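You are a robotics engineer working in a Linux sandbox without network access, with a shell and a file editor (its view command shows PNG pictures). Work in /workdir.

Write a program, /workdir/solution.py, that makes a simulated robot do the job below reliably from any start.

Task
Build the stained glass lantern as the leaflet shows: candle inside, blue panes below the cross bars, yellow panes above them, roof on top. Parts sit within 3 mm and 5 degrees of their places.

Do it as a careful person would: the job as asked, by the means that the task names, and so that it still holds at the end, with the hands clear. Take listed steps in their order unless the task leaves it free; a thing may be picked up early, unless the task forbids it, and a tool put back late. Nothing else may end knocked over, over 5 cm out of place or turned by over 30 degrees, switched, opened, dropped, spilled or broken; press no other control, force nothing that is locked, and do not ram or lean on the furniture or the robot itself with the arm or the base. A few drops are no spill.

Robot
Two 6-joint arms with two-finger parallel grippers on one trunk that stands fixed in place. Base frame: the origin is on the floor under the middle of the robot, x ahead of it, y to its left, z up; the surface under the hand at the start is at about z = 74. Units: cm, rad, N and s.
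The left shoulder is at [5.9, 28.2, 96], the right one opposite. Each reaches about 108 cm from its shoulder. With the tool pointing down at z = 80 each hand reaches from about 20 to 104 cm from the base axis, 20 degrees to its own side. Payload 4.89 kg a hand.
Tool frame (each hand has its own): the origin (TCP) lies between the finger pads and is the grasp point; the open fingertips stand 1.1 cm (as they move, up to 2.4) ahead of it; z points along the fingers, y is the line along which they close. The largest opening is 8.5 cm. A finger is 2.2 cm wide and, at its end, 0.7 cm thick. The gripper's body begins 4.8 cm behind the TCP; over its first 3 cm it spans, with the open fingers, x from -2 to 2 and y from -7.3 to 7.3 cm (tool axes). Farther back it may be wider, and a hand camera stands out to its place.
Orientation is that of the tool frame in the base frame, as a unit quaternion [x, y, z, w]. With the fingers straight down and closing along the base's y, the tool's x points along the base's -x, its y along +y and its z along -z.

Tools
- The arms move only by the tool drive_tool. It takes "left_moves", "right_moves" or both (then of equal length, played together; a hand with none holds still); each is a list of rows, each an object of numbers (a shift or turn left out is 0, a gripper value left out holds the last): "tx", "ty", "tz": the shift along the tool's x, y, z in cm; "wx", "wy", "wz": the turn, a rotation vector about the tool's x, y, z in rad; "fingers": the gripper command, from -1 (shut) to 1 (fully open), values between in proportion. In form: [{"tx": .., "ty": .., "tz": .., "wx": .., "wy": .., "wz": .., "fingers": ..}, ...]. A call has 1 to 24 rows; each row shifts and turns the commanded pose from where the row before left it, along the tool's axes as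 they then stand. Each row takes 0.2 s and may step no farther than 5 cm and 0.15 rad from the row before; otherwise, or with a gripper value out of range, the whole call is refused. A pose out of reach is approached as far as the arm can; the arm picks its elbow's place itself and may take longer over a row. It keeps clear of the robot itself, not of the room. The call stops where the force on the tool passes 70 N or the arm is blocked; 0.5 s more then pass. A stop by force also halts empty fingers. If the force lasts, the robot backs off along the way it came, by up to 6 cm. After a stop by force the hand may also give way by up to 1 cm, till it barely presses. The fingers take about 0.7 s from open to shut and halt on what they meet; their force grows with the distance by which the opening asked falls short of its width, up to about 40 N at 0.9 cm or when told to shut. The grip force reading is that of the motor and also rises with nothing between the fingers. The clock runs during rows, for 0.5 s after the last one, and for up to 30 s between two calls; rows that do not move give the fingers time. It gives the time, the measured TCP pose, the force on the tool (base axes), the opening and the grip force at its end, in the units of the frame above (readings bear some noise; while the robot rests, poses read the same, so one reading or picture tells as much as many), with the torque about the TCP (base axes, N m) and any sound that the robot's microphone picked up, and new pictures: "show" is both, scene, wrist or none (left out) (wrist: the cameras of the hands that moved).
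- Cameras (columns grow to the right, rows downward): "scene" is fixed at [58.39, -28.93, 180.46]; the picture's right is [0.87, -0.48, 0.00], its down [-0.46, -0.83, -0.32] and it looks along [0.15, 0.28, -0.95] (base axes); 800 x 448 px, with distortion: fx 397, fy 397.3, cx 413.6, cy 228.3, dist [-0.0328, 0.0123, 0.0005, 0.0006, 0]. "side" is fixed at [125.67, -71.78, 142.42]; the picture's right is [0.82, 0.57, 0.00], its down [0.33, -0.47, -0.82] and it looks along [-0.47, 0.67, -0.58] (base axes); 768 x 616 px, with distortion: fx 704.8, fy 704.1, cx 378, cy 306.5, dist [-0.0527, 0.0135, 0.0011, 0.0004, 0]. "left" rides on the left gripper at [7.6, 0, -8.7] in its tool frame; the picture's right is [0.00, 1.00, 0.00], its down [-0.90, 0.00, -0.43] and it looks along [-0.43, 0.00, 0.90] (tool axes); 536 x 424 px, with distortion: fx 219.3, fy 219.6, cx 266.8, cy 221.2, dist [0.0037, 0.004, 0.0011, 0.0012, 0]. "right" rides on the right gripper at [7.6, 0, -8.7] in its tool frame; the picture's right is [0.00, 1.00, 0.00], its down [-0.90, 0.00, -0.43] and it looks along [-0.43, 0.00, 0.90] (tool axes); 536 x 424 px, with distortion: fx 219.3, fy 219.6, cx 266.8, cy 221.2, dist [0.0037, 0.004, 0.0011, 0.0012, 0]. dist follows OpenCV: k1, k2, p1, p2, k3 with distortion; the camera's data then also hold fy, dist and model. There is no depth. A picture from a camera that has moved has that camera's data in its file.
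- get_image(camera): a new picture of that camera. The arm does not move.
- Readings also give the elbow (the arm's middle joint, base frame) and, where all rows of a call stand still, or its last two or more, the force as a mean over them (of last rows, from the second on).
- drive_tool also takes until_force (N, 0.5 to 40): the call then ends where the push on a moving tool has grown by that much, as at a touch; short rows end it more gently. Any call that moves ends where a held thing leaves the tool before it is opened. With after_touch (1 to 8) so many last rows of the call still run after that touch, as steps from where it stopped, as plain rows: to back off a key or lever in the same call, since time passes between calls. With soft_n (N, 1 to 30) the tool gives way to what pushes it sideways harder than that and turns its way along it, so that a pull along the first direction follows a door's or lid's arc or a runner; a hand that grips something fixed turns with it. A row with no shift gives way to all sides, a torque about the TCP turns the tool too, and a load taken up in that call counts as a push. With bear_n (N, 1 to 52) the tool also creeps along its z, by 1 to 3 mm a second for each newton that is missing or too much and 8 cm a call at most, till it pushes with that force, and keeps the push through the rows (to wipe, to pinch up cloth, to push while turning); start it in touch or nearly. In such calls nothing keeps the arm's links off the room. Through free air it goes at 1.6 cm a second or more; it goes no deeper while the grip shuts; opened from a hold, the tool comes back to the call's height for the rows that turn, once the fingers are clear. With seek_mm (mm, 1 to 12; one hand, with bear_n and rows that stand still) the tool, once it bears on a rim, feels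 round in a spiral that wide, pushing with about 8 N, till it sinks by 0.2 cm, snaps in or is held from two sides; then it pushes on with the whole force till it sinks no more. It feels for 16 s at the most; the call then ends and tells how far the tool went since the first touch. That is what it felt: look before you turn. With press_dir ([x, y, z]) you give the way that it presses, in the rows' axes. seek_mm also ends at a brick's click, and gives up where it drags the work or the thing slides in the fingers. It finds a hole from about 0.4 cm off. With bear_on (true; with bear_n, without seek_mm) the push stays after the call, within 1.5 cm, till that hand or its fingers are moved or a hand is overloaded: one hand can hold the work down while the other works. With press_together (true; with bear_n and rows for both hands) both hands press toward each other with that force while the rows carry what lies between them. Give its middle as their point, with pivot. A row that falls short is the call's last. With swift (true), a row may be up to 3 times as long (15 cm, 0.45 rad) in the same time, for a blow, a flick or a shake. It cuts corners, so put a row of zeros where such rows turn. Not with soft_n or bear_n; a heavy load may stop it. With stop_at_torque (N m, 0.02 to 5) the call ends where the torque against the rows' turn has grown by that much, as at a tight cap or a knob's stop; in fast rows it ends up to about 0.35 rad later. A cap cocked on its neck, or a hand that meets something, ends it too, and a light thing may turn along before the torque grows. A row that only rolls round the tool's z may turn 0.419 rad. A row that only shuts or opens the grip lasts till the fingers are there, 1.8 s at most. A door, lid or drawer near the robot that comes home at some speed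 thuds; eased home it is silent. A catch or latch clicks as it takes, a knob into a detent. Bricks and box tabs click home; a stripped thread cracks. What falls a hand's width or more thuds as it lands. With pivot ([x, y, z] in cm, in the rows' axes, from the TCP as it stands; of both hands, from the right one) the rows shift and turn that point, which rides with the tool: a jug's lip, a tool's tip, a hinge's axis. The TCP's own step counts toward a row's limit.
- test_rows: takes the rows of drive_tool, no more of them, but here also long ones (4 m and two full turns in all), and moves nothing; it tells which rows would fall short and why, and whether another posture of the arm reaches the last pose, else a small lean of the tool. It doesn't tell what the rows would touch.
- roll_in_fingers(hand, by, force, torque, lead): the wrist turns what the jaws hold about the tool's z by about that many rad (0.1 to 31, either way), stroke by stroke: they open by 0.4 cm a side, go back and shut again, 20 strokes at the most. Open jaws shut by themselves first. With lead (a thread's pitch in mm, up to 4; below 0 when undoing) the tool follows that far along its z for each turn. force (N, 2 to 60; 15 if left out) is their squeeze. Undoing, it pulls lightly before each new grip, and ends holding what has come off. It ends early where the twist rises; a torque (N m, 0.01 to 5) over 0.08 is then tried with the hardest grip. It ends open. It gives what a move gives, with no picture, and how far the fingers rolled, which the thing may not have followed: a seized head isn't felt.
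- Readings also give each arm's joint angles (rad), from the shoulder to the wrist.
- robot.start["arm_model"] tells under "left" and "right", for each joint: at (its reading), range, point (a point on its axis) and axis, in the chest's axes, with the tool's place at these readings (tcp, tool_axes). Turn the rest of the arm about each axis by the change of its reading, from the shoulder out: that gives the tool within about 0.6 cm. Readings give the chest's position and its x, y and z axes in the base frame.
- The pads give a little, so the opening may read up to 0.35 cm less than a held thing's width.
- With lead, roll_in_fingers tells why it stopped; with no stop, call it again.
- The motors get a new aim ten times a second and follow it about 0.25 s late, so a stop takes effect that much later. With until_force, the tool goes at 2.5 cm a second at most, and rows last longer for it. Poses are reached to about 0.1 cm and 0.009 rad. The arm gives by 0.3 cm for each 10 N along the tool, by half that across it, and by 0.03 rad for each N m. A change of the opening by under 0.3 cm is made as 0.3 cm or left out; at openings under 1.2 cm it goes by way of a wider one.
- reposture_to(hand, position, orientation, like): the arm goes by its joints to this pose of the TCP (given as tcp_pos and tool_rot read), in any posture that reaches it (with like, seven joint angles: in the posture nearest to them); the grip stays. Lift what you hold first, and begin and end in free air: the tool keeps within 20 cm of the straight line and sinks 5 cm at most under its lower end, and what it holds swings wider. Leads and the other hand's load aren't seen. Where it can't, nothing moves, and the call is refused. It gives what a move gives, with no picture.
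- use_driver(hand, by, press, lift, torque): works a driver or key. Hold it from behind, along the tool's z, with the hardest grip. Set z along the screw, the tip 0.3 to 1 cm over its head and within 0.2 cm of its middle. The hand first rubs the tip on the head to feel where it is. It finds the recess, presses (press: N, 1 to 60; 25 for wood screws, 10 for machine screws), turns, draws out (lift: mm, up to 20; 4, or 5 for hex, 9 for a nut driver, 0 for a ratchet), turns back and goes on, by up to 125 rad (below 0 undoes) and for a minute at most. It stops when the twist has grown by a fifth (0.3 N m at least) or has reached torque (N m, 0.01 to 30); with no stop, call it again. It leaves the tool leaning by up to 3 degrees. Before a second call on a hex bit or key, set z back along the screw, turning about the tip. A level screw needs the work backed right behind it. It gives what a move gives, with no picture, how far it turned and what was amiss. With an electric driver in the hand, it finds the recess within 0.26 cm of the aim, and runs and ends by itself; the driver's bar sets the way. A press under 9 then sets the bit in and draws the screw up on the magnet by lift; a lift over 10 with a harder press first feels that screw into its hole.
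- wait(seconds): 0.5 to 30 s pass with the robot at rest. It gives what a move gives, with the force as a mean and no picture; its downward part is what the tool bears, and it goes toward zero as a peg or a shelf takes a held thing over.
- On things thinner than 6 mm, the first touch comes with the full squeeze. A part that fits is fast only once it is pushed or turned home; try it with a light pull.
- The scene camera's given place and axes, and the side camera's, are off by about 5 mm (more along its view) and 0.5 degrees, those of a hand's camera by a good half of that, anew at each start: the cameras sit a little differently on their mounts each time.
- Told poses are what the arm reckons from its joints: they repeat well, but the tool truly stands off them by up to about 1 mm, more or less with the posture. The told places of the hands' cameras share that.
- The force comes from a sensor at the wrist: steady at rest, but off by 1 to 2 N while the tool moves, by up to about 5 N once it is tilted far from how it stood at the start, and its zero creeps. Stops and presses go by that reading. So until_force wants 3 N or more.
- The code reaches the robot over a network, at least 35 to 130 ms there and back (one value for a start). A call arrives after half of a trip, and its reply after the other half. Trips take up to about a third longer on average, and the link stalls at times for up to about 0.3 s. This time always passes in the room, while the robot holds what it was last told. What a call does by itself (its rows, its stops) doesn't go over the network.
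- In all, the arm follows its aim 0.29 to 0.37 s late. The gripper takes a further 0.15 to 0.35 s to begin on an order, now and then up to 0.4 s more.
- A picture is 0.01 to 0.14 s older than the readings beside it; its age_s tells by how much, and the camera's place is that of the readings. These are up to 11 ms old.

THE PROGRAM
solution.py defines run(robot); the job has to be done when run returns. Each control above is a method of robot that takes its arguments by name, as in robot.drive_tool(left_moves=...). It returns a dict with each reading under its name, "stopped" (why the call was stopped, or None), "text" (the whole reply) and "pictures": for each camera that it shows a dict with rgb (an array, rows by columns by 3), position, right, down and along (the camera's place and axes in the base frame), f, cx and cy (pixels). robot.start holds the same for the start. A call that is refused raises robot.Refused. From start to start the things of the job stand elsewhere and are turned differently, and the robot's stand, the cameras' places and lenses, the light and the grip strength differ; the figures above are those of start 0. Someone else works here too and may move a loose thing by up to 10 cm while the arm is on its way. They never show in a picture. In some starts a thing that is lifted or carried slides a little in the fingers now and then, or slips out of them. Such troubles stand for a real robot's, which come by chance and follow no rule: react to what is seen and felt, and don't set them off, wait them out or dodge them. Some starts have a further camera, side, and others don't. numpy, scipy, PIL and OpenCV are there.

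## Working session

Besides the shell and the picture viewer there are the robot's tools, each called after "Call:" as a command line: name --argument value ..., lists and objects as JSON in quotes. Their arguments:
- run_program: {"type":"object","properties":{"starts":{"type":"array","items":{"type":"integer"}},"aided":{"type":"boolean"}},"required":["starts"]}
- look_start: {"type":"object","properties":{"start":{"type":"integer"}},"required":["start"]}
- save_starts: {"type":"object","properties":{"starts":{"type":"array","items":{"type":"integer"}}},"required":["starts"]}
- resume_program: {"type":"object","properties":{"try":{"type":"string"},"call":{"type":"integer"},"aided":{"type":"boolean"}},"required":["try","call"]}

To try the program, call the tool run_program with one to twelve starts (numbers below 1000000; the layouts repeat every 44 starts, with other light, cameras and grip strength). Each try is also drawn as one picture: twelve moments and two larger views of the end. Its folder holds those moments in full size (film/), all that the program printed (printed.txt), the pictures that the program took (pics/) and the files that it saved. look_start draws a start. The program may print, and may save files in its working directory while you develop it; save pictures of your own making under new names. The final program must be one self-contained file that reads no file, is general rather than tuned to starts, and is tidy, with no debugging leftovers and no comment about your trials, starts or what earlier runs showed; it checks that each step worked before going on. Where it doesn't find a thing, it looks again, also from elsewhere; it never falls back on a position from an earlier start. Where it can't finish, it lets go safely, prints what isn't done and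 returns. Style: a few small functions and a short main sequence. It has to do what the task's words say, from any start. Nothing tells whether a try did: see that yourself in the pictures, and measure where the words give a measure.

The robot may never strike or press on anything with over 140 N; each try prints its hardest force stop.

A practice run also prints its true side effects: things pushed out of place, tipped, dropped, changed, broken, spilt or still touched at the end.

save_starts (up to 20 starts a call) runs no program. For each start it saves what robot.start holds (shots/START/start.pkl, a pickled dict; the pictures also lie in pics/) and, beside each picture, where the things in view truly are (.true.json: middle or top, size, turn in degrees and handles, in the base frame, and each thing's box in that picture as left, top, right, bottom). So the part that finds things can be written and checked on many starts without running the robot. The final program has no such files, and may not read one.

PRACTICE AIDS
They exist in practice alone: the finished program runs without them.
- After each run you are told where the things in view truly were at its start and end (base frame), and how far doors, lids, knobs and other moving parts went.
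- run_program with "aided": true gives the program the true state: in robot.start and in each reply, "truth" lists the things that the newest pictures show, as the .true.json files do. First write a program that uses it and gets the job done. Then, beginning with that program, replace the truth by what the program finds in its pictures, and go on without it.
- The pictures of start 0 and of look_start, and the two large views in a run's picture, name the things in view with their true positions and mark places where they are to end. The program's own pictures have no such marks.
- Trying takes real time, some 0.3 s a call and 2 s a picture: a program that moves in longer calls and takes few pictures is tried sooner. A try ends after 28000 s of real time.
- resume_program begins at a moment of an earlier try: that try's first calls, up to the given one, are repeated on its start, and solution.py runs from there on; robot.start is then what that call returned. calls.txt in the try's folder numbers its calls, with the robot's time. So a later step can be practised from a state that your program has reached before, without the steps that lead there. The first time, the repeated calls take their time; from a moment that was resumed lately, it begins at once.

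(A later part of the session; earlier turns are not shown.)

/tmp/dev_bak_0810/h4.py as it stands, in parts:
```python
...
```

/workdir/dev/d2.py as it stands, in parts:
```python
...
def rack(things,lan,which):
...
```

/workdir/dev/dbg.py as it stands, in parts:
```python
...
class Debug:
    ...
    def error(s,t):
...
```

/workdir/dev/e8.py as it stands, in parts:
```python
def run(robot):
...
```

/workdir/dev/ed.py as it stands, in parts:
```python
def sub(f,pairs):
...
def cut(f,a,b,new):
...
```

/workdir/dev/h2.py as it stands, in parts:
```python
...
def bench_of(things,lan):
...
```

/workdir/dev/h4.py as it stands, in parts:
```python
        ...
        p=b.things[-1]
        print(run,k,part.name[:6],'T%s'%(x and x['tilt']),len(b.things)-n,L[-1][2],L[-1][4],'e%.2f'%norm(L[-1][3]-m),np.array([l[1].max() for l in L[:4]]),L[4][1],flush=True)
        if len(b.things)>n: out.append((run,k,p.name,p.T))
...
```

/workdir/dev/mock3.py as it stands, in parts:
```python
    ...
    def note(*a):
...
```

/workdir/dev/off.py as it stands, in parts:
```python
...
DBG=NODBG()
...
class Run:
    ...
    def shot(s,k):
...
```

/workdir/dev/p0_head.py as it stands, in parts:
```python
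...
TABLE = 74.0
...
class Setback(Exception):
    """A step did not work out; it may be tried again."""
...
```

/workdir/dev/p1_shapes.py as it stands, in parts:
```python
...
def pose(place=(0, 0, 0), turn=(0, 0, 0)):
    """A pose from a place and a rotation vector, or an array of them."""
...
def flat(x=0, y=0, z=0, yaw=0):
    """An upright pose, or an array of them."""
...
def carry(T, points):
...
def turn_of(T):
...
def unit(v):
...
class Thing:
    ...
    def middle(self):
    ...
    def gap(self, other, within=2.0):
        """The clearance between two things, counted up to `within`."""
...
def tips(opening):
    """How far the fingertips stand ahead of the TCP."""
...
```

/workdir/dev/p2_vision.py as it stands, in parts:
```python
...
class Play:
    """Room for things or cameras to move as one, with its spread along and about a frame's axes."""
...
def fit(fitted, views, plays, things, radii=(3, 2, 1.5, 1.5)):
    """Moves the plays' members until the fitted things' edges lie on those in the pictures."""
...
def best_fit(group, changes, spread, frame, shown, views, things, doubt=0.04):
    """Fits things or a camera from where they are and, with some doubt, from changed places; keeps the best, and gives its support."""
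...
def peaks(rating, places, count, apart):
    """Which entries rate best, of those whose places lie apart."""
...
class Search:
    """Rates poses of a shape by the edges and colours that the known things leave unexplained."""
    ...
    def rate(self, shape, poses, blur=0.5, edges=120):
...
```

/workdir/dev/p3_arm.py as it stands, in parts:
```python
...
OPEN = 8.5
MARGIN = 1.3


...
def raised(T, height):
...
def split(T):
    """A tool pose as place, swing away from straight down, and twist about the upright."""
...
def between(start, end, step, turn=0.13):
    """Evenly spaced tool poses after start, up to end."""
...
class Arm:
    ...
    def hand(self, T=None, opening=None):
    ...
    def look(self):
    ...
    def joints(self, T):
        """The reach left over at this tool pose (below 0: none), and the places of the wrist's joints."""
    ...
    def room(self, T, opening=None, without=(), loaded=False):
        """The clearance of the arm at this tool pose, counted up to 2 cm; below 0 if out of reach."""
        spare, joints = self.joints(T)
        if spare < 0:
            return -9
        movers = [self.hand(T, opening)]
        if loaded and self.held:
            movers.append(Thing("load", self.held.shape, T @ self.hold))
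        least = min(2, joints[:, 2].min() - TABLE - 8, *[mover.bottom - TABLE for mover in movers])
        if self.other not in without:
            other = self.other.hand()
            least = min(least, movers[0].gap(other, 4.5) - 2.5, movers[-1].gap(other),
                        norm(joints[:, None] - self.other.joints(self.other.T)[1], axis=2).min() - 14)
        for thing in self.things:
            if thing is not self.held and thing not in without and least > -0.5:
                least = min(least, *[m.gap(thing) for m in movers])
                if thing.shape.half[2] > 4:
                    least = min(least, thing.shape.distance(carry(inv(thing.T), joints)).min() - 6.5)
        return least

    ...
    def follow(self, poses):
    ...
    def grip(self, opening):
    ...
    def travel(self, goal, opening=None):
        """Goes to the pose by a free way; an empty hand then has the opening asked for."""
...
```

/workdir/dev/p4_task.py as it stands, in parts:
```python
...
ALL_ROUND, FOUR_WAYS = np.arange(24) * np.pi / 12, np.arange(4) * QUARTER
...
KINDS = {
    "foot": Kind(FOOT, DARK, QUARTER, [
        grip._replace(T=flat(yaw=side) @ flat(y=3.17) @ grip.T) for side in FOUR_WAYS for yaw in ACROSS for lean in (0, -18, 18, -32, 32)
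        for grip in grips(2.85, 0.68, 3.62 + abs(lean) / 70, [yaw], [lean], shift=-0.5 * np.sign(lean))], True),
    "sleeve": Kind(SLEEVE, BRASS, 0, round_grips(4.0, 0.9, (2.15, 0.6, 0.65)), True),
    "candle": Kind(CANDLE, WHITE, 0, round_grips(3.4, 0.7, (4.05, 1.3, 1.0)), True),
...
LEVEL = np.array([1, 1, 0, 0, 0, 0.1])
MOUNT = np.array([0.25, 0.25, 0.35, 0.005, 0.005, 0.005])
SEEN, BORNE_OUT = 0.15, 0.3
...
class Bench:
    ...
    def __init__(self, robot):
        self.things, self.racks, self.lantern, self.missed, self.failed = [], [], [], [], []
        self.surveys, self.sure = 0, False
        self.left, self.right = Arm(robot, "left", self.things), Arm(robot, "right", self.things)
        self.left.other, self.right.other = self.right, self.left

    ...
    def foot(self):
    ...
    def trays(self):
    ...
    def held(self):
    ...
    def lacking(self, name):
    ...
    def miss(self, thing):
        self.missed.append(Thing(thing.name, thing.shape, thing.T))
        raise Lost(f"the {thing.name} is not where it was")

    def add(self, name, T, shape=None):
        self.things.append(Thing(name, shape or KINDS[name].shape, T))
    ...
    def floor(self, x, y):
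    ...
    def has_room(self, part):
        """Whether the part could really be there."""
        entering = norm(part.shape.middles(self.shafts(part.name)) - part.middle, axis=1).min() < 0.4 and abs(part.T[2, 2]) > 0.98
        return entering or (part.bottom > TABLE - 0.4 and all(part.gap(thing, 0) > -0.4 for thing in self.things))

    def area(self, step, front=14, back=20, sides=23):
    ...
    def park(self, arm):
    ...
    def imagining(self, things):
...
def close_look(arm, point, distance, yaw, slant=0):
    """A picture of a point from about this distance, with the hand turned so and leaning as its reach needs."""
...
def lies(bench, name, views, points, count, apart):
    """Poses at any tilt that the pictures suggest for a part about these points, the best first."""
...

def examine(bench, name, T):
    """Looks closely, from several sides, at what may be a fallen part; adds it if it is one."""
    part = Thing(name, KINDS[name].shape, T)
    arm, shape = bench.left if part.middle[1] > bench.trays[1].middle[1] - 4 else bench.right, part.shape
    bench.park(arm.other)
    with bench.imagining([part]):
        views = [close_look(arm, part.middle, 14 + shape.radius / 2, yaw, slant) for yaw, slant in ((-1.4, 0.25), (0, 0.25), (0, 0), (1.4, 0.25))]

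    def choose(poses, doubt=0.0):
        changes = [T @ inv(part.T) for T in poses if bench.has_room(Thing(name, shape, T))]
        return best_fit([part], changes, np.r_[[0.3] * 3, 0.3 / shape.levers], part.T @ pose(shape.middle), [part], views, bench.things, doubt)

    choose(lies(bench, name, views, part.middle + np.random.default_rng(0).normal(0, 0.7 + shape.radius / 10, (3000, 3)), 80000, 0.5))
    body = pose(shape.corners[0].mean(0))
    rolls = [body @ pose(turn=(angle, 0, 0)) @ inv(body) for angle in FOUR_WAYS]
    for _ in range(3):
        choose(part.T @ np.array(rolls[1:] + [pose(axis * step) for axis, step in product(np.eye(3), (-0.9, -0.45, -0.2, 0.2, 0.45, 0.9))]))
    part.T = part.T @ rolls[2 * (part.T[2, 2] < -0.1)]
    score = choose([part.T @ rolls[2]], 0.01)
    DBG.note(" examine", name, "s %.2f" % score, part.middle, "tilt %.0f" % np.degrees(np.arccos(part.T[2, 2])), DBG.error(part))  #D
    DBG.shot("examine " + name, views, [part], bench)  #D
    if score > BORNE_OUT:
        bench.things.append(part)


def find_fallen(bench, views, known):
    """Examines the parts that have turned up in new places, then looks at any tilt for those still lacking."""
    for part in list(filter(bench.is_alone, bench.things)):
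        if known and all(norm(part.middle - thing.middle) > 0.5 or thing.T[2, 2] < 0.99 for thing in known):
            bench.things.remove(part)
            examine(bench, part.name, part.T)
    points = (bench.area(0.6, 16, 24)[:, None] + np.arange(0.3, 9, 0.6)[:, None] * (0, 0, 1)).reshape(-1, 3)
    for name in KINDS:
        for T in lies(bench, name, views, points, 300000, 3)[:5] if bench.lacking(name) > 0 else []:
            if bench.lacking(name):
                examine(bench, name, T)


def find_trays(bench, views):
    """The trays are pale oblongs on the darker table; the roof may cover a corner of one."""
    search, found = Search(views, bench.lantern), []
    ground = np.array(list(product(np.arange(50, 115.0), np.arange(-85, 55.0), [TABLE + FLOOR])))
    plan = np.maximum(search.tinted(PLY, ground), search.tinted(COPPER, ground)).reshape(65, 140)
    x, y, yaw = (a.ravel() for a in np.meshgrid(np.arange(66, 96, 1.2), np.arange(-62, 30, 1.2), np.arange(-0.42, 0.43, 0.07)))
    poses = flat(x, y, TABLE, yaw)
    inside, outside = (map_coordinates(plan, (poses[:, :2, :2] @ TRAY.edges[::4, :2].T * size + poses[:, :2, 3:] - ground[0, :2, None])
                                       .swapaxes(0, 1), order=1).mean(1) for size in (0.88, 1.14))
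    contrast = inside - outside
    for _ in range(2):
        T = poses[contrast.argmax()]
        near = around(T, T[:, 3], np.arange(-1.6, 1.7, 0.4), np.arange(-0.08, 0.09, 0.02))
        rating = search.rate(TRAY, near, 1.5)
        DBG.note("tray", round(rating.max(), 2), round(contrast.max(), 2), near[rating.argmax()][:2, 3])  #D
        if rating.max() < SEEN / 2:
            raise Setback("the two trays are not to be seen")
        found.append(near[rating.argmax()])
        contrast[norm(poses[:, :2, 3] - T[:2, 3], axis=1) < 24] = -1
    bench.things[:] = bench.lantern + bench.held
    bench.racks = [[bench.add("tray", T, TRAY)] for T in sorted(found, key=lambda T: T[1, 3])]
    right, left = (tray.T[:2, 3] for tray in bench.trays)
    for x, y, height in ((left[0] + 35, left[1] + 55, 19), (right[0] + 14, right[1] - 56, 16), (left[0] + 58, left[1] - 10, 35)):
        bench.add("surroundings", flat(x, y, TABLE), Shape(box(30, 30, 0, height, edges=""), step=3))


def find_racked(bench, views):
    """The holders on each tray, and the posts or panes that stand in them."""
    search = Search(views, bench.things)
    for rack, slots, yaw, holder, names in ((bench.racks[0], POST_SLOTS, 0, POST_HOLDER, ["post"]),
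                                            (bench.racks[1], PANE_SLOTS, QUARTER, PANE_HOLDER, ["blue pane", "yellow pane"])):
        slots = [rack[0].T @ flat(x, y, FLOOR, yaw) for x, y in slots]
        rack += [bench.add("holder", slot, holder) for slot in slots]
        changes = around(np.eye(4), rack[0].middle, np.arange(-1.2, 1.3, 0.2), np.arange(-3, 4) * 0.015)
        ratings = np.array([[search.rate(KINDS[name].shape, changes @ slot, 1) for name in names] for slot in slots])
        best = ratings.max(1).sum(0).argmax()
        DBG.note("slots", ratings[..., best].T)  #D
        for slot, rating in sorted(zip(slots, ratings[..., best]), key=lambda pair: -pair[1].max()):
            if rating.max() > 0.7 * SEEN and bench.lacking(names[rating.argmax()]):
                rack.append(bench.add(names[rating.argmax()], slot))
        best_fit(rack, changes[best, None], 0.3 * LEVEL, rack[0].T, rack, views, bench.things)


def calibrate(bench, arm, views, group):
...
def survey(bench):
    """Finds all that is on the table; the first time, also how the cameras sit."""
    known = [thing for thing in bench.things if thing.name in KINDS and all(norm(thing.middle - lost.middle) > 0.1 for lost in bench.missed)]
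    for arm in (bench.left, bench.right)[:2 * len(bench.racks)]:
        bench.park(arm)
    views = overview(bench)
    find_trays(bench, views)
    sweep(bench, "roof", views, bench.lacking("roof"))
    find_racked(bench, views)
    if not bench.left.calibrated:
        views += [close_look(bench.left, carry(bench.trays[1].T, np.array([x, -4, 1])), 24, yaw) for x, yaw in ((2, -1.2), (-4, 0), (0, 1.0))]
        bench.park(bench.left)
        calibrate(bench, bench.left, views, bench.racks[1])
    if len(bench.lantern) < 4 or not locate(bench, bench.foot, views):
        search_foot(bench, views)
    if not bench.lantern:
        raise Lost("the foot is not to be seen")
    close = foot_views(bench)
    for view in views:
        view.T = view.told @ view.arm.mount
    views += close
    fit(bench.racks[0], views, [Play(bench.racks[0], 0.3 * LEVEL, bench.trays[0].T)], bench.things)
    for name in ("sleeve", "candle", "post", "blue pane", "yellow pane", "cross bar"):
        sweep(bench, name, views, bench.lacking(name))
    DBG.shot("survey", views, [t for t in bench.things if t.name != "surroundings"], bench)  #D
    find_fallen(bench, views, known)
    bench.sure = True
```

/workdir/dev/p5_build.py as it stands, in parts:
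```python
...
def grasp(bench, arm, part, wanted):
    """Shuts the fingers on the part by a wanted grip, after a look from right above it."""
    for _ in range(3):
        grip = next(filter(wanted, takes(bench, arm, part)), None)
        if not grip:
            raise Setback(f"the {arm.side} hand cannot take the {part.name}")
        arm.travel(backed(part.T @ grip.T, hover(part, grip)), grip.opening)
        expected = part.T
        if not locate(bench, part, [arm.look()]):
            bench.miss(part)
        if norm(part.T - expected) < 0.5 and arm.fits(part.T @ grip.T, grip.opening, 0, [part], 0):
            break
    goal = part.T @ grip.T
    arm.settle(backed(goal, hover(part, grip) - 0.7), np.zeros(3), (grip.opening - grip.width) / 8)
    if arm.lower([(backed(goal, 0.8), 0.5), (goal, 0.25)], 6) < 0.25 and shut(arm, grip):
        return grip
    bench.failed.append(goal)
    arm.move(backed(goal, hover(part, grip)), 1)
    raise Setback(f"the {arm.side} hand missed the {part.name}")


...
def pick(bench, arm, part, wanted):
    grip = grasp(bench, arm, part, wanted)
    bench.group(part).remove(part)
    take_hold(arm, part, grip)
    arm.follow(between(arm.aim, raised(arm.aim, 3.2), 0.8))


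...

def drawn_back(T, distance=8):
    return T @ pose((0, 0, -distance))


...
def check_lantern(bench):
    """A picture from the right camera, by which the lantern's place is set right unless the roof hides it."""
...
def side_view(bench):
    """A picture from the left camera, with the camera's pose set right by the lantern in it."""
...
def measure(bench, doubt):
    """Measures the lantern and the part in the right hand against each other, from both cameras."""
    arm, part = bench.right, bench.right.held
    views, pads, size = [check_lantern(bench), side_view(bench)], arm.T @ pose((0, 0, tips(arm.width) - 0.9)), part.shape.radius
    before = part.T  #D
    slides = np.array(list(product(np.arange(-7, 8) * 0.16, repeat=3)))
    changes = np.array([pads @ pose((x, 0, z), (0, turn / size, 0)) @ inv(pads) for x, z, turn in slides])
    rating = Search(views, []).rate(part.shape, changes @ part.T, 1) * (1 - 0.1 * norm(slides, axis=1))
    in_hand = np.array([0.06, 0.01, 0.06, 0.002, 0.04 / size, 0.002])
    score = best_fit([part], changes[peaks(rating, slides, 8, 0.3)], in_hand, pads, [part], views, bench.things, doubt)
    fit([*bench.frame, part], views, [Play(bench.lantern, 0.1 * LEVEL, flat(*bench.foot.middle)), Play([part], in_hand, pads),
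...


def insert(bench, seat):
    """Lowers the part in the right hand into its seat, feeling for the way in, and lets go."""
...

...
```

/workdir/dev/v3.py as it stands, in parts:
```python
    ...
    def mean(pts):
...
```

View /tmp/a.png

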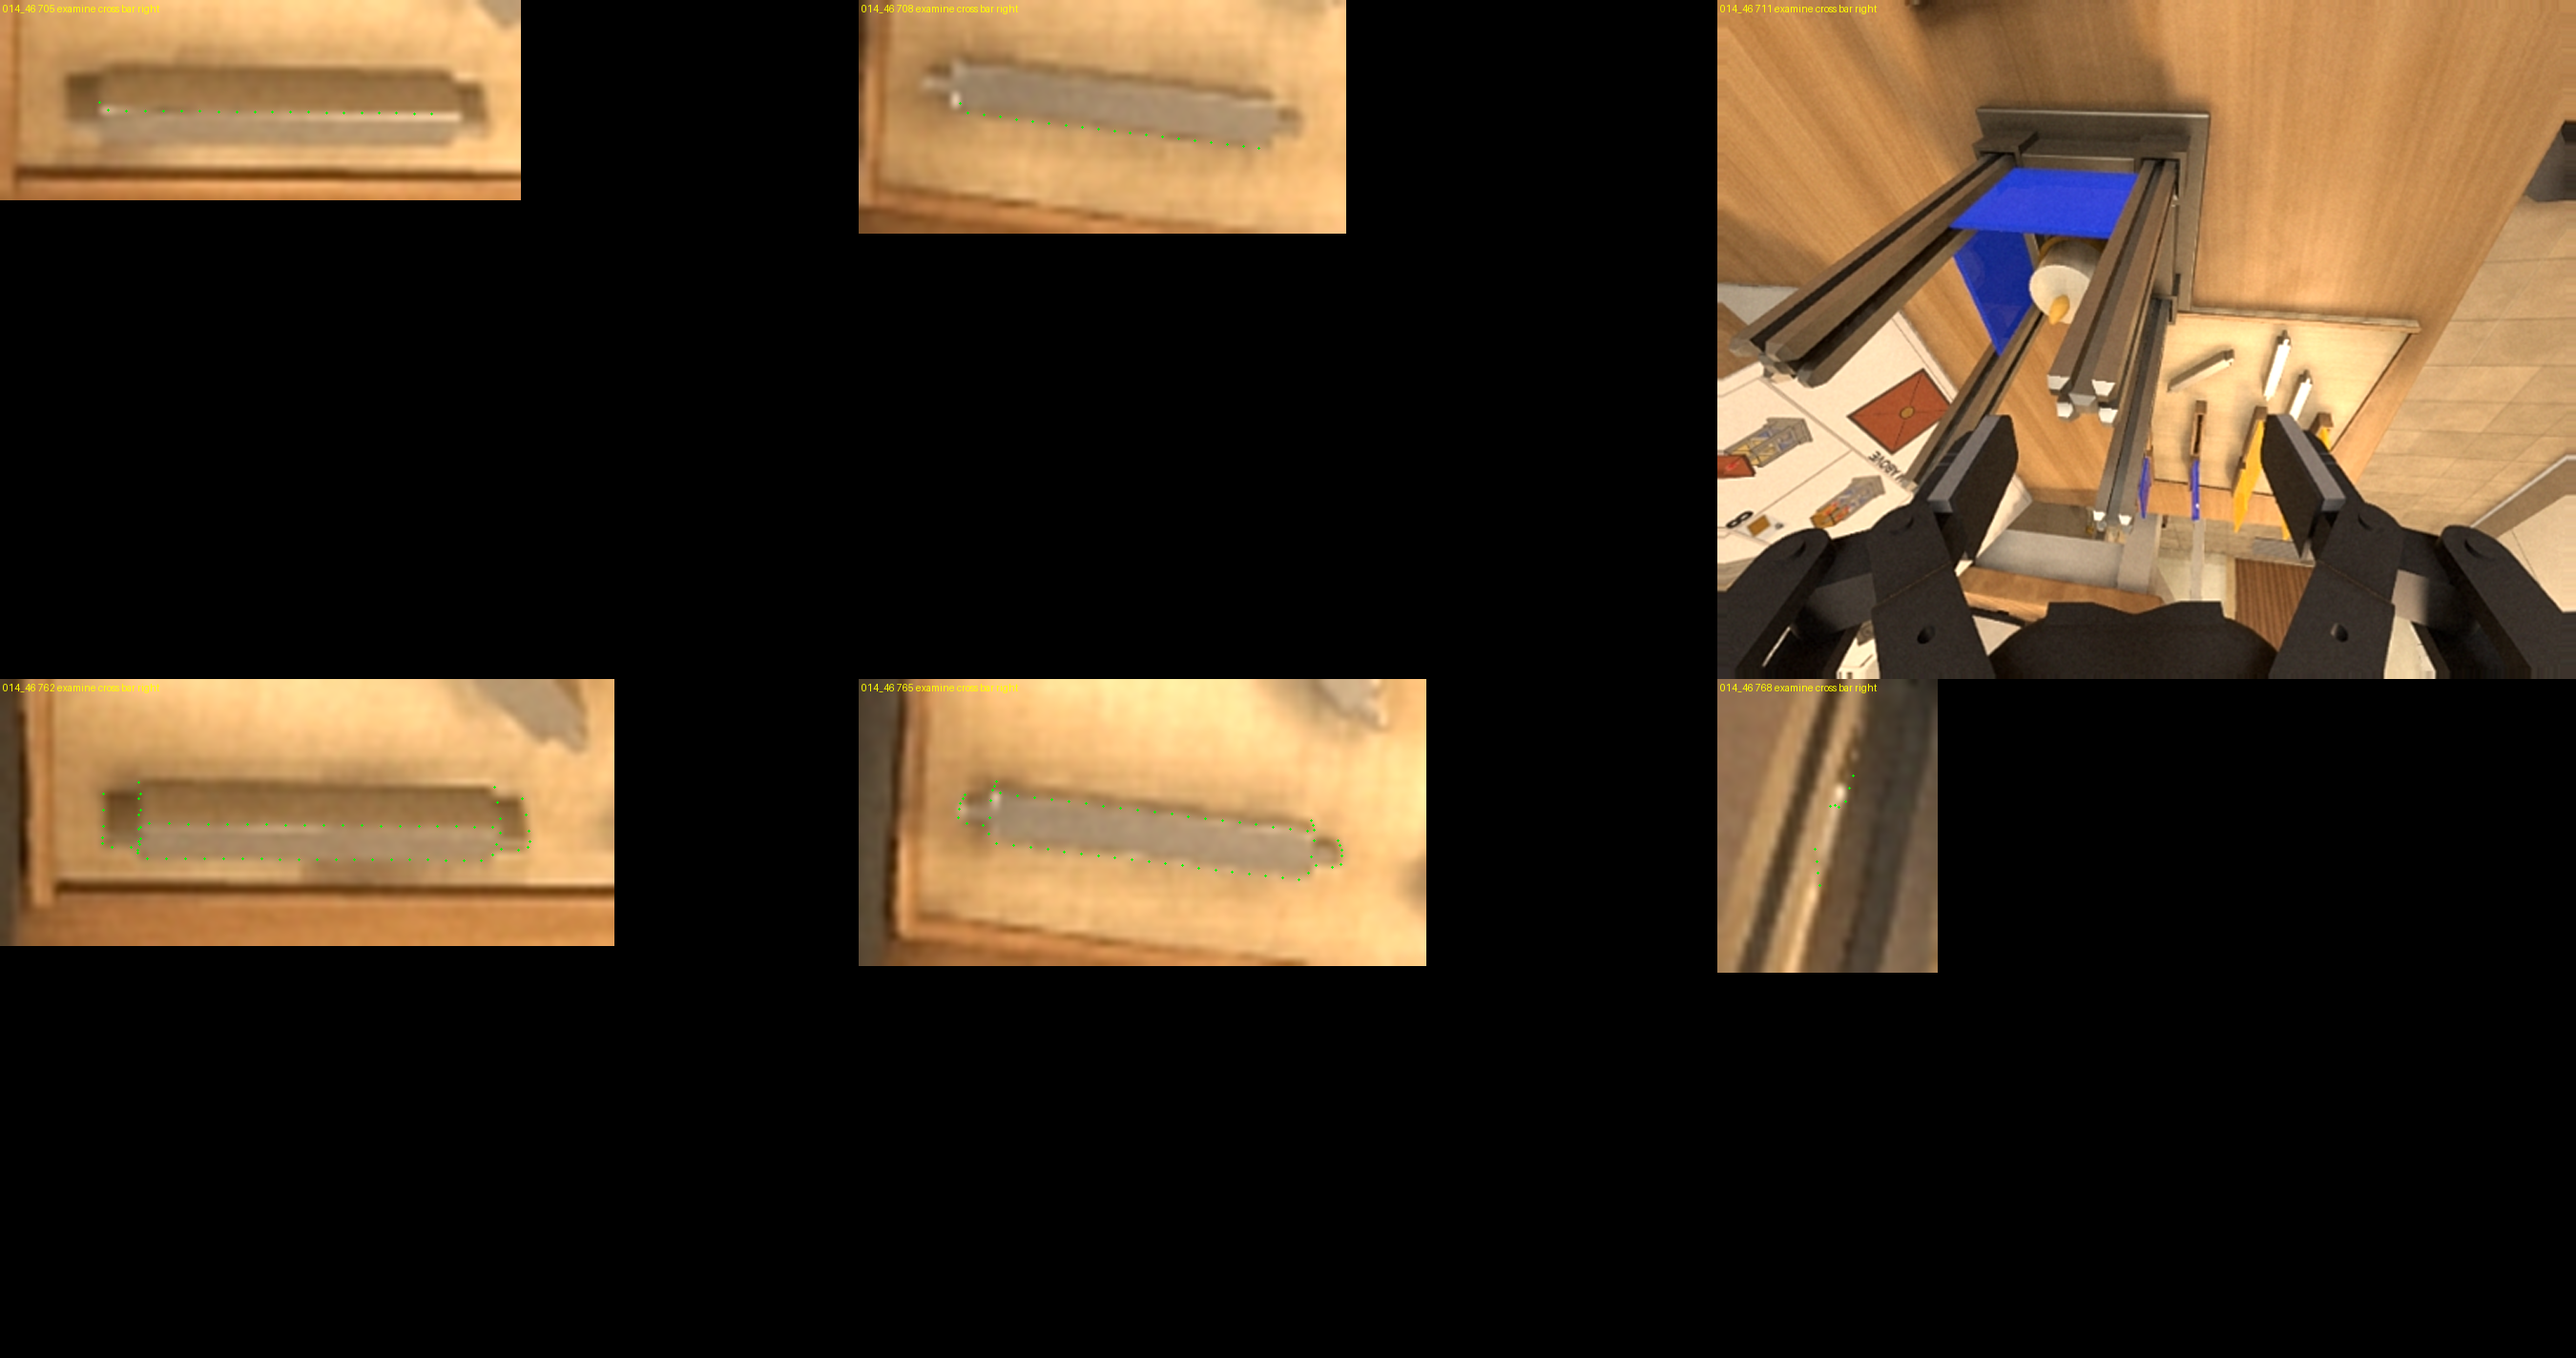

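```bash
cd /workdir/dev; cat > /tmp/e2.py <<'EOF'
from ed import *
sub('p3_arm.py',[('''        movers = [self.hand(T, opening)]
        if loaded and self.held:
            movers.append(Thing("load", self.held.shape, T @ self.hold))
        least = min(2, joints[:, 2].min() - TABLE - 8, *[mover.bottom - TABLE for mover in movers])
        if self.other not in without:
            other = self.other.hand()
            least = min(least, movers[0].gap(other, 4.5) - 2.5, movers[-1].gap(other),
''','''        hand = self.hand(T, opening)
        movers = [(hand, 0)] + ([(Thing("load", self.held.shape, T @ self.hold), SLIDE)] if loaded and self.held else [])
        least = min(2, joints[:, 2].min() - TABLE - 8, *[mover.bottom - TABLE - slack for mover, slack in movers])
        if self.other not in without:
            other = self.other.hand()
            least = min(least, hand.gap(other, 4.5) - 2.5, movers[-1][0].gap(other),
'''),
('least = min(least, *[m.gap(thing) for m in movers])','least = min(least, *[mover.gap(thing, 2 + slack) - slack for mover, slack in movers])'),
('MARGIN = 1.3\n','MARGIN = 1.3  # kept round a travelling hand\nSLIDE = 0.9  # kept round its load in addition, as that may slide in the fingers\n'),
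])
f='p4_task.py'
sub(f,[('self.things, self.racks, self.lantern, self.missed, self.failed = [], [], [], [], []','self.things, self.racks, self.lantern, self.known, self.missed, self.failed = [], [], [], [], [], []'),
('''        self.missed.append(Thing(thing.name, thing.shape, thing.T))
''','''        self.missed.append(Thing(thing.name, thing.shape, thing.T))
        for trusted in (self.known, *self.racks):
            trusted[:] = [other for other in trusted if other is not thing]
'''),
('''        return entering or (part.bottom > TABLE - 0.4 and all(part.gap(thing, 0) > -0.4 for thing in self.things))
''','''        x, y, z = carry(part.T, part.shape.points).T
        return entering or ((z > self.floor(x, y) - 0.4).all() and all(part.gap(thing, 0) > -0.4 for thing in self.things))
'''),
('''def find_fallen(bench, views, known):
    """Examines the parts that have turned up in new places, then looks at any tilt for those still lacking."""
    for part in list(filter(bench.is_alone, bench.things)):
        if known and all(norm(part.middle - thing.middle) > 0.5 or thing.T[2, 2] < 0.99 for thing in known):
''','''def find_fallen(bench, views):
    """Examines the parts that have turned up in new places, then looks at any tilt for those still lacking."""
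    for part in list(filter(bench.is_alone, bench.things)):
        if bench.known and all(norm(part.middle - thing.middle) > 0.5 or thing.T[2, 2] < 0.99 for thing in bench.known):
'''),
('''def find_racked(bench, views):
    """The holders on each tray, and the posts or panes that stand in them."""
''','''def find_racked(bench, views, filled):
    """The holders on each tray, and the posts or panes in them; those in slots not `filled` before may stand askew."""
'''),
('''        best_fit(rack, changes[best, None], 0.3 * LEVEL, rack[0].T, rack, views, bench.things)
''','''        best_fit(rack, changes[best, None], 0.3 * LEVEL, rack[0].T, rack, views, bench.things)
        rack[:] = [thing for thing in rack if not bench.known or thing.name not in KINDS or slot_of(rack, thing) in filled]
'''),
('''def find_trays(bench, views):''','''def slot_of(rack, part):
    return part.name, *carry(inv(rack[0].T), part.middle).round()


def find_trays(bench, views):'''),
('''    known = [thing for thing in bench.things if thing.name in KINDS and all(norm(thing.middle - lost.middle) > 0.1 for lost in bench.missed)]
''','''    filled = [slot_of(rack, thing) for rack in bench.racks for thing in rack]
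'''),
('    find_racked(bench, views)\n','    find_racked(bench, views, filled)\n'),
('''    find_fallen(bench, views, known)
    bench.sure = True''','''    find_fallen(bench, views)
    bench.known, bench.sure = [thing for thing in bench.things if thing.name in KINDS], True'''),
])
cut(f,'def examine(bench, name, T):','def find_fallen(','''def settled(bench, name, T):
    """The nearest pose in which a part rests level on the ground."""
    shape, up = KINDS[name].shape, T[2, :3]
    sides = np.vstack([np.eye(3), -np.eye(3)] if KINDS[name].turn else [(0, 0, 1), (0, 0, -1), unit(up * (1, 1, 0))])
    side = sides[(sides @ up).argmax()]
    level = Thing(name, shape, T @ pose(shape.middle, unit(np.cross(side, up)) * np.arccos(min(1, side @ up))) @ pose(-shape.middle))
    return raised(level.T, bench.floor(*level.middle[:2]) - level.bottom)


def examine(bench, name, T):
    """Looks closely, from several sides, at what may be a fallen part; adds it if it is one."""
    part, hiding = Thing(name, KINDS[name].shape, T), [thing for thing in bench.things if thing not in bench.trays]
    arm, shape = bench.left if part.middle[1] > bench.trays[1].middle[1] - 4 else bench.right, part.shape
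    bench.park(arm.other)
    with bench.imagining([part]):
        views = [close_look(arm, part.middle, 14 + shape.radius / 2, yaw, slant) for yaw, slant in ((-1.4, 0.25), (0, 0.25), (0, 0), (1.4, 0.25))]

    def choose(poses, doubt=0.0, level=False):
        changes = [T @ inv(part.T) for T in poses if bench.has_room(Thing(name, shape, T))]
        play = (0.3 * LEVEL, flat(*part.middle)) if level else (np.r_[[0.3] * 3, 0.3 / shape.levers], part.T @ pose(shape.middle))
        return best_fit([part], changes, *play, [part], views, hiding, doubt)

    choose(lies(bench, name, views, part.middle + np.random.default_rng(0).normal(0, 0.7 + shape.radius / 10, (3000, 3)), 80000, 0.5))
    body = pose(shape.corners[0].mean(0))
    rolls = np.array([body @ pose(turn=(angle, 0, 0)) @ inv(body) for angle in FOUR_WAYS])
    for _ in range(3):
        choose(part.T @ np.array([*rolls[1:], *(pose(axis * step) for axis, step in product(np.eye(3), (-0.9, -0.45, -0.2, 0.2, 0.45, 0.9)))]))
    part.T = part.T @ rolls[2 * (part.T[2, 2] < -0.1)]
    score, tilted = choose([part.T @ rolls[2]], 0.01), part.T
    part.T, *others = [settled(bench, name, T) for T in tilted @ rolls]
    if choose(others, 0.01, level=True) < score - 0.04 or not bench.has_room(part):
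        part.T = tilted
    DBG.note(" examine", name, "s %.2f" % score, part.middle, "tilt %.0f" % np.degrees(np.arccos(part.T[2, 2].clip(-1, 1))), "loose" if part.T is tilted else "level", DBG.error(part))  #D
    DBG.shot("examine " + name, views, [part], bench)  #D
    if score > BORNE_OUT:
        bench.things.append(part)


''')
f='p5_build.py'
sub(f,[('''    arm.follow(between(arm.aim, raised(arm.aim, 3.2), 0.8))
''','''    way = between(arm.aim, raised(arm.aim, 3.2 if KINDS[part.name].steady else 6.3), 0.81)
    arm.follow(way[:4] + list(takewhile(lambda T: arm.room(T) > 0, way[4:])))
'''),
('''    goal = part.T @ grip.T
    taker.travel(drawn_back(goal), grip.opening)
    DBG.note(" hand over", part.name, "to", taker.side, "at", part.middle, DBG.error(part))  #D
    DBG.shot("pass " + part.name, [taker.look()], [part], bench)  #D
''','''    lookouts = [drawn_back(part.T @ grip.T) @ pose(turn=(0, 0, roll)) for roll in (1, -1, 0.6, -0.6, 0)]
    taker.travel(max(lookouts, key=lambda T: min(1.6, taker.room(T, OPEN))), OPEN)
    gauge(bench, giver, [giver.look(), taker.look()], 0.09)
    goal = part.T @ grip.T
    if giver.hand().gap(taker.hand(goal, grip.opening)) < 0.15:
        raise Setback(f"the {part.name} has slid in the {giver.side} hand")
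    taker.travel(drawn_back(goal), grip.opening)
    DBG.note(" hand over", part.name, "to", taker.side, "at", part.middle, DBG.error(part))  #D
'''),
('''def drawn_back(T, distance=8):''','''def gauge(bench, arm, views, doubt):
    """Measures how the part sits between the fingers; gives its play there, or None if it is not to be seen."""
    part, pads, size = arm.held, arm.T @ pose((0, 0, tips(arm.width) - 0.9)), arm.held.shape.radius
    before = part.T  #D
    steps = 7 if KINDS[part.name].steady else 13
    slides = np.array(list(product(np.arange(-steps, steps + 1) * 0.16, repeat=3)))
    changes = pads @ pose(slides[:, [0, 1, 1]] * (1, 0, 1), slides[:, 2:] * (0, 1 / size, 0)) @ inv(pads)
    rating = Search(views, []).rate(part.shape, changes @ part.T, 1) * (1 - 0.1 * norm(slides, axis=1))
    play = Play([part], [0.06, 0.01, 0.06, 0.002, 0.04 / size, 0.002], pads)
    score = best_fit([part], changes[peaks(rating, slides, 8, 0.3)], play.spread, pads, [part], views, bench.things, doubt)
    DBG.note("  gauge", part.name, "s %.2f" % score, (inv(pads) @ part.T @ inv(before) @ pads)[:3, 3], turn_of(inv(pads) @ part.T @ inv(before) @ pads)[1:2], arm.side, DBG.error(part))  #D
    DBG.shot("gauge " + part.name, views, [part], bench)  #D
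    if score > BORNE_OUT / 2:
        arm.hold = inv(arm.T) @ part.T
        return play
    part.T = arm.T @ arm.hold


def drawn_back(T, distance=8):'''),
])
cut(f,'    views, pads, size = [check_lantern(bench)','def insert(bench, seat):','''    views = [check_lantern(bench), side_view(bench)]
    in_hand = gauge(bench, arm, views, doubt)
    if not in_hand:
        raise Setback(f"the {part.name} is not to be seen in the hand")
    fit([*bench.frame, part], views, [Play(bench.lantern, 0.1 * LEVEL, flat(*bench.foot.middle)), in_hand,
                                      Play(views[:1], MOUNT / 10), Play(views[1:], MOUNT / 3)], bench.things, (1.5, 1.5))
    DBG.note("  measure", part.name, DBG.error(part), DBG.error(bench.foot))  #D
    DBG.shot("measure " + part.name, views, [*bench.frame, part], bench)  #D
    arm.hold = inv(arm.T) @ part.T


''')
EOF
PYTHONPATH=. python /tmp/e2.py; cat rm.py; cat h3.py | head -30; cat h2.py; cat rs.py
```

```text
"""replay measure on recorded views: run[:n,n]"""
import off; from mock import *
def err(t,TR):
    c=[np.array(x['centre']) for x in TR or [] if x['name'].split()[-1]==t.name.split()[-1]]
    e=min((t.middle-x for x in c),key=norm,default=None)
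    return e if e is not None and norm(e)<2 else None
def mounts(r):
    sv={v[0]:v for v in [s for s in r.shots if s[2]=='survey'][0][3]}
    return {r.raw[n][2]:inv(mkT(r.raw[n][3]['position'],Rotation.from_matrix(np.transpose([r.raw[n][3][k] for k in('right','down','along')])).as_matrix()))@sv[n][1] for n in sv}
def setup(r,k):
    name=r.shots[k][2][8:]; V=r.shot(k)[1]; M=mounts(r)
    tag,_,things,shown,lan=r.shot(k-1); assert tag=='locate foot'
    b=Bench(Mock()); b.things+=things; b.lantern=lan; b.racks=[[t] for t in things if t.name=='tray']
    for v in V: v.arm.mount=M[v.arm.side]; v.T=v.told@v.arm.mount
    b.right.look=lambda:V[0]; b.left.look=lambda:V[1]; b.right.T=b.right.aim=V[0].hands[0].T; b.right.width=b.right.opening=r.raw[V[0].n][4][0][1]
    b.right.held=min((t for t in things if t.name==name and t not in lan),key=lambda t:norm(t.middle-b.right.T[:3,3])); b.right.hold=inv(b.right.T)@b.right.held.T
    return b,V,b.right.held
if __name__=='__main__':
    DBG.verbose=bool(os.environ.get('V')); E=[]
    for a in sys.argv[1:]:
        run,*ns=a.split(':'); r=Run(run.replace('_','_start')); print('==',run)
        for k,s in enumerate(r.shots):
            if s[2].startswith('measure') and s[2]!='measure roof' and (not ns or str(s[1]) in ns[0].split(',')):
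                b,V,part=setup(r,k); before=part.middle
                try: measure(b,.09)
                except Setback as e: print('SETBACK',e)
                e,f=err(part,V[0].truth),err(b.foot,V[0].truth); R=b.right.T[:3,:3]
                if e is not None:
                    x=((e-f)@R).round(2); E.append(x)
                    if ns or abs(x).max()>.15: print(s[1],part.name,'shift',((part.middle-before)@R).round(2),'err',x)
    print(len(E),'rms',np.sqrt((np.array(E)**2).mean(0)))
from h2 import *
import pickle
def cases(run):
    r=Run('013_start'+run); fell=[eval(l.split('FELL ')[1]) for l in open(r.d+'/out.txt') if 'FELL' in l]
    for k,s in enumerate(r.shots):
        if s[2].startswith('fallen'):
            tag,V,things,shown,lan=r.shot(k); m=shown[0].middle; x=min(fell,key=lambda x:norm(x['centre']-m))
            if tag=='fallen roof': x=None
            yield k,shown[0],V,bench_of([t for t in unmarked(things) if t is not shown[0]],lan),x
if __name__=='__main__':
  out=[]
  for run in sys.argv[1:]:
    for k,part,V,b,x in cases(run):
        m=part.middle; t0=time.time(); V=V[-6:]
        if len(V)==6: V=[V[i] for i in eval(os.environ.get('VS','1,2,3,5'))]
        pts=m+np.random.default_rng(1).normal(0,.7,3)+np.random.default_rng(0).normal(0,1 if x else 3,(3000,3))
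        rating,Q=match_freely(b,part,V,pts,60000); res=[]
        sh=part.shape; marks=np.c_[sh.middles(Q),abs(Q[:,:3,:3])@sh.half,Q[:,:3,2]]
        for i in peaks(rating,marks,10,.5):
            part.T=Q[i]; fit([part],V,[Play([part],[.2,.2,.2,*[.2/sh.radius]*2,.15],part.T@pose(sh.middle))],b.things,(2,1.5,1.5))
            res.append((support([part],V,b.things),rating[i],norm(part.middle-m),np.degrees(np.arccos(part.T[2,2])),min(part.gap(o) for o in b.things),part.T))
        res.sort(key=lambda r:-r[0]); best=res[0]; out.append((run,k,best[-1]))
        def same(a,c):
            d=abs((inv(a)@c)[:3,:3]); return norm(carry(a,sh.middle)-carry(c,sh.middle))<.4 and (a[:3,2]@c[:3,2]>.97 if part.name in('sleeve','candle','roof') else d[2,2]>.97)
        other=[r for r in res if not same(r[-1],best[-1])][:2]
        print(run,k,part.name[:6],len(V),'%.0fs'%(time.time()-t0),'T%s'%(x and x['tilt']),' | '.join('s%.2f r%.2f e%.2f t%.0f g%.1f'%r[:5] for r in [best]+other),flush=True)
  pickle.dump(out,open('/tmp/fallen_%s.pkl'%sys.argv[1],'wb'))
from off import *
from rs import RB
def bench_of(things,lan):
    b=Bench(RB); b.things+=things; b.lantern+=lan; b.surveys=int(os.environ.get('SEED',2))
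    b.racks=[[t] for t in sorted([t for t in things if t.name=='tray'],key=lambda t:t.T[1,3])]
    return b
def unmarked(things): return [t for t in things if not(t.name=='surroundings' and t.T[0,3]<100 and -55<t.T[1,3]<30 and t.shape.half[2]<7.9)]
def load(run):
    r=Run(run); k=[i for i,s in enumerate(r.shots) if s[2] in('overview','survey')][-1]
    tag,V,things,shown,lan=r.shot(k)
    return r,V,bench_of(unmarked(things),lan),V[-1].truth
if __name__=='__main__':
  for run in sys.argv[1:]:
    r,V,b,truth=load(run)
    pts=(b.area(.6,14,22)[:,None]+np.arange(.3,8,.6)[:,None]*(0,0,1)).reshape(-1,3)
    for name,kind in KINDS.items():
      lack=b.lacking(name)
      if lack<=0: continue
      for masked in (b.things,[t for t in b.things if t.name==name]):
        S=Search(V,masked)
        t0=time.time(); rating,Q=climb(b,kind.shape,S,tumbled(b,kind,S,pts,200000)); mid=kind.shape.middles(Q); out=[]
        for i in peaks(rating,mid,lack+2,2.5):
            c=[x for x in truth if x['name'].split()[-1]==name.split()[-1]]; x=min(c,key=lambda x:norm(x['centre']-mid[i]),default=None)
            t=Thing(name,kind.shape,Q[i]); e=norm(x['centre']-mid[i]) if x else 0
            out.append('%.2f/%.2f g%.1f e%.1f'%(rating[i],support([t],V,b.things),min(t.gap(o) for o in b.things),e)+(' t%.0f/%d'%(np.degrees(np.arccos(Q[i][2,2])),x['tilt'] if x else 0) if e<2.5 else ''))
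        print(run[-2:],name[:6],lack,'%.0fs'%(time.time()-t0),' | '.join(out),flush=True)
"""replay the survey on recorded views"""
import off; from off import *
class RB:
    start={'arm_model':{s:{'point':[[6,y,0]]} for s,y in(('left',42),('right',-42))},'chest position':[0,0,96],
       **{s+k:v for s in('left','right') for k,v in(('_tcp_pos',[60,0,100]),('_tool_rot',[0,1,0,0]),('_width',8.5),('_wrist_force',[0,0,0]))}}
def replay(run):
    r=Run(run); ns=iter(r.raw)
    b=Bench(RB); r.arms={'left':b.left,'right':b.right}
    Arm.travel=lambda *a,**k:None; Arm.look=lambda s:r.view(next(ns)); Arm.room=lambda *a,**k:2; b.park=lambda a:0
    try: survey(b)
    except Setback as e: print(run,'SETBACK',e)
    return r,b
NAMES={'lantern foot':'foot','candle sleeve':'sleeve','battery candle':'candle','corner post':'post','lantern pane':'pane','cross bar':'bar'}
def errors(truth,b):
    out={}
    for t in truth:
        k=NAMES.get(t['name'])
        if k: out.setdefault(k,[]).append(min([norm(x.middle[:2]-t['centre'][:2]) for x in b.things if x.name.endswith(k)],default=99))
    return ' '.join('%s %.2f'%(k,max(v)) for k,v in out.items())
if __name__=='__main__':
  DBG.verbose=len(sys.argv)==2; note=DBG.note
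  for run in sys.argv[1:]:
    L=[]
    def n2(*a):
        note(*a)
        if a[0]=='slots': L.append('%.2f'%a[1].max(0).min())
        if a[0]=='mount': L.append('m%.2f,%d'%(a[-1].max(),(a[-1]>a[-1].max()-.04).sum()))
    DBG.note=n2; c=time.process_time()
    r,b=replay(run)
    print(run,errors(r.truth,b),len(b.things),*L,'cpu %.0f'%(time.process_time()-c),flush=True)
    if b.sure: pickle.dump([(t.name,t.T,t.shape.half) for t in b.things],open(f'/tmp/w{run.split("start")[1]}.pkl','wb'))
```

```bash
cd /workdir/dev; cat > h5.py <<'EOF'
"""replay recorded examinations"""
from h2 import *
import off
for a in sys.argv[1:]:
    run,*ns=a.split(':'); r=Run(run.replace('_','_start'))
    for k,s in enumerate(r.shots):
        if s[2].startswith('examine') and (not ns or str(s[1]) in ns[0].split(',')):
            tag,V,things,shown,lan=r.shot(k); p=shown[0]; b=bench_of([t for t in things if t is not p],lan)
            it=iter(V); off.close_look=lambda *a:next(it); b.park=lambda a:0; L=[]; off.DBG.note=lambda *a:L.append(a)
            examine(b,p.name,p.T)
            c=[x for x in V[-1].truth or [] if x['name'].split()[-1]==p.name.split()[-1]]; x=min(c,key=lambda x:norm(x['centre']-L[-1][3]),default=None)
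            print(run,s[1],*L[-1][1:-1],x and 'e%.2f T%d'%(norm(x['centre']-L[-1][3]),x['tilt']),np.array([l[1].max() for l in L[:4]]),L[-3][1],L[-2][1],flush=True)
EOF
sed -i 's/L\[4\]\[1\],flush/L[-1][5],L[4][1],L[5][1],flush/' h4.py
(python h5.py 014_46 014_50 014_60 > /tmp/o1.txt 2>&1; python h4.py 1 14 20 > /tmp/o3.txt 2>&1) & python h4.py 8 11 23 28 5 > /tmp/o2.txt 2>&1; wait; cat /tmp/o1.txt /tmp/o2.txt /tmp/o3.txt | cut -c1-200
```

```text
014_46 310 cross bar s 0.51 [71.513 -2.048 75.1  ] tilt 0 level None [0.512 0.511 0.511 0.511] [0.511 0.501] [0.472 0.397 0.462 0.397]
014_46 322 cross bar s 0.48 [77.281 -1.469 75.1  ] tilt 0 level None [0.479 0.481 0.48  0.48 ] [0.479 0.469] [0.45  0.372 0.44  0.372]
014_46 332 cross bar s 0.51 [81.804 -3.277 75.1  ] tilt 0 level None [0.491 0.507 0.506 0.506] [0.506 0.496] [0.482 0.455 0.472 0.455]
014_46 342 cross bar s 0.51 [69.499  2.009 75.1  ] tilt 0 level None [0.509 0.51  0.51  0.51 ] [0.509 0.499] [0.505 0.397 0.495 0.397]
014_46 393 cross bar s 0.49 [81.831 -3.285 75.1  ] tilt 0 level None [0.392 0.432 0.454 0.491] [0.487 0.477] [0.454 0.425 0.444 0.425]
014_46 467 cross bar s 0.46 [81.841 -3.302 75.1  ] tilt 0 level None [0.405 0.463 0.489 0.498] [0.464 0.454] [0.466 0.423 0.456 0.423]
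014_46 514 cross bar s 0.52 [81.844 -3.322 75.1  ] tilt 0 level None [0.524 0.524 0.524 0.524] [0.524 0.514] [0.485 0.448 0.475 0.448]
014_46 561 cross bar s 0.47 [81.843 -3.328 75.1  ] tilt 0 level None [0.414 0.444 0.477 0.477] [0.471 0.461] [0.454 0.408 0.444 0.408]
014_46 608 cross bar s 0.47 [81.887 -3.334 74.993] tilt 1 loose None [0.396 0.422 0.46  0.474] [0.474 0.464] [0.42  0.364 0.41  0.364]
014_46 653 cross bar s 0.32 [71.518 -2.046 75.1  ] tilt 180 level None [0.31  0.317 0.324 0.317] [0.317] [0.305 0.37  0.295 0.37 ]
014_46 664 cross bar s 0.56 [81.866 -3.312 74.99 ] tilt 1 loose None [0.556 0.557 0.557 0.557] [0.556 0.546] [0.499 0.456 0.489 0.456]
014_46 711 cross bar s 0.52 [81.86  -3.359 75.011] tilt 0 loose None [0.393 0.408 0.433 0.462] [0.52 0.51] [0.471 0.404 0.461 0.404]
014_46 722 cross bar s 0.52 [71.51  -2.049 75.1  ] tilt 0 level None [0.517 0.517 0.517 0.517] [0.517 0.507] [0.504 0.406 0.494 0.406]
014_46 768 cross bar s 0.50 [81.843 -3.325 75.1  ] tilt 0 level None [0.499 0.499 0.499 0.499] [0.499 0.489] [0.464 0.424 0.454 0.424]
014_50 452 cross bar s 0.58 [81.306 -8.987 74.401] tilt 4 loose None [0.583 0.583 0.583 0.583] [0.583 0.573] [0.509 0.468 0.499 0.468]
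014_60 369 cross bar s 0.44 [70.894 -8.451 75.1  ] tilt 0 level None [0.438 0.439 0.439 0.439] [0.439 0.429] [0.41  0.332 0.4   0.332]
8 20 sleeve T7 1 s 0.65 tilt 7 e0.08 [0.648 0.649 0.649 0.65 ] loose [0.647 0.565] [0.382 0.161 0.282 0.15 ]
8 22 candle T90 1 s 0.54 tilt 90 e0.07 [0.541 0.544 0.547 0.544] level [0.538 0.5  ] [0.531 0.059 0.484 0.075]
8 24 post T75 1 s 0.58 tilt 75 e0.07 [0.548 0.577 0.584 0.584] loose [0.584 0.574] [0.247 0.053 0.053]
8 26 post T90 1 s 0.58 tilt 90 e0.06 [0.544 0.581 0.582 0.581] level [0.581 0.571] [0.558 0.044 0.548 0.044]
8 28 post T72 1 s 0.57 tilt 72 e0.10 [0.569 0.573 0.575 0.576] loose [0.575 0.565] [0.285 0.064 0.275 0.064]
8 30 blue p T58 1 s 0.71 tilt 58 e0.09 [0.634 0.712 0.712 0.712] loose [0.712 0.702] [0.12  0.093 0.11  0.093]
8 32 cross  T0 1 s 0.58 tilt 3 e0.07 [0.458 0.584 0.585 0.585] loose [0.584 0.574] [0.516 0.395 0.506 0.395]
8 34 roof TNone 1 s 0.61 tilt 2 e3.34 [0.608 0.608 0.608 0.608] loose [0.608] [0.385 0.064 0.099 0.052]
23 20 sleeve T2 1 s 0.52 tilt 2 e0.13 [0.519 0.523 0.524 0.518] loose [0.522 0.471] [0.158]
23 22 candle T0 1 s 0.51 tilt 0 e0.13 [0.499 0.525 0.522 0.517] level [0.513] [0.49  0.042 0.239 0.043]
23 24 post T96 1 s 0.55 tilt 84 e0.17 [0.538 0.547 0.548 0.548] loose [0.548 0.538] [0.344 0.095 0.095]
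23 26 post T90 1 s 0.56 tilt 90 e0.24 [0.55  0.558 0.558 0.558] loose [0.558 0.548] [0.506 0.496]
23 28 post T89 1 s 0.54 tilt 84 e8.01 [0.538 0.543 0.544 0.543] loose [0.543 0.533] [0.398 0.135 0.135]
23 30 cross  T4 1 s 0.38 tilt 4 e0.11 [0.377 0.378 0.379 0.379] loose [0.379 0.369] [0.245 0.165 0.235 0.165]
23 32 roof TNone 1 s 0.53 tilt 2 e5.64 [0.532 0.533 0.533 0.533] loose [0.533] [0.022]
5 14 sleeve T0 1 s 0.65 tilt 0 e0.11 [0.653 0.652 0.652 0.652] loose [0.652 0.557] [0.181]
5 16 candle T58 1 s 0.53 tilt 57 e0.08 [0.533 0.538 0.536 0.536] loose [0.53  0.504] [0.081]
5 18 post T95 1 s 0.65 tilt 95 e0.09 [0.655 0.655 0.655 0.655] loose [0.649 0.639] [0.428 0.075 0.075]
5 20 post T90 1 s 0.63 tilt 90 e0.17 [0.603 0.629 0.628 0.629] level [0.628 0.618] [0.615 0.03  0.605 0.03 ]
5 22 post T95 1 s 0.57 tilt 96 e0.22 [0.575 0.575 0.575 0.575] loose [0.575 0.565] [0.396]
5 25 roof TNone 1 s 0.62 tilt 0 e2.74 [0.617 0.617 0.617 0.617] loose [0.617] [0.504 0.005 0.028 0.063]
1 38 blue p T79 1 s 0.75 tilt 78 e0.12 [0.754 0.754 0.754 0.754] loose [0.754 0.744] [0.308 0.042 0.298 0.042]
1 40 blue p T27 1 s 0.66 tilt 27 e0.08 [0.659 0.663 0.66  0.66 ] loose [0.659 0.649] [0.203 0.1   0.193 0.1  ]
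1 42 cross  T0 0 s 0.22 tilt 77 e1.83 [0.209 0.216 0.219 0.218] loose [0.217] [0.173 0.159 0.163 0.159]
1 44 cross  T0 1 s 0.51 tilt 3 e0.08 [0.303 0.508 0.509 0.509] loose [0.509 0.499] [0.438 0.338 0.428 0.338]
1 46 yellow T58 1 s 0.53 tilt 58 e0.15 [0.474 0.486 0.533 0.533] loose [0.533 0.523] [0.079 0.002 0.069 0.002]
1 48 yellow T0 1 s 0.59 tilt 1 e0.20 [0.588 0.591 0.591 0.591] loose [0.59 0.58] [ 0.546 -0.013  0.536 -0.013]
1 50 roof TNone 1 s 0.58 tilt 0 e4.41 [0.283 0.585 0.585 0.585] loose [0.585] [0.361 0.002 0.012 0.001]
```

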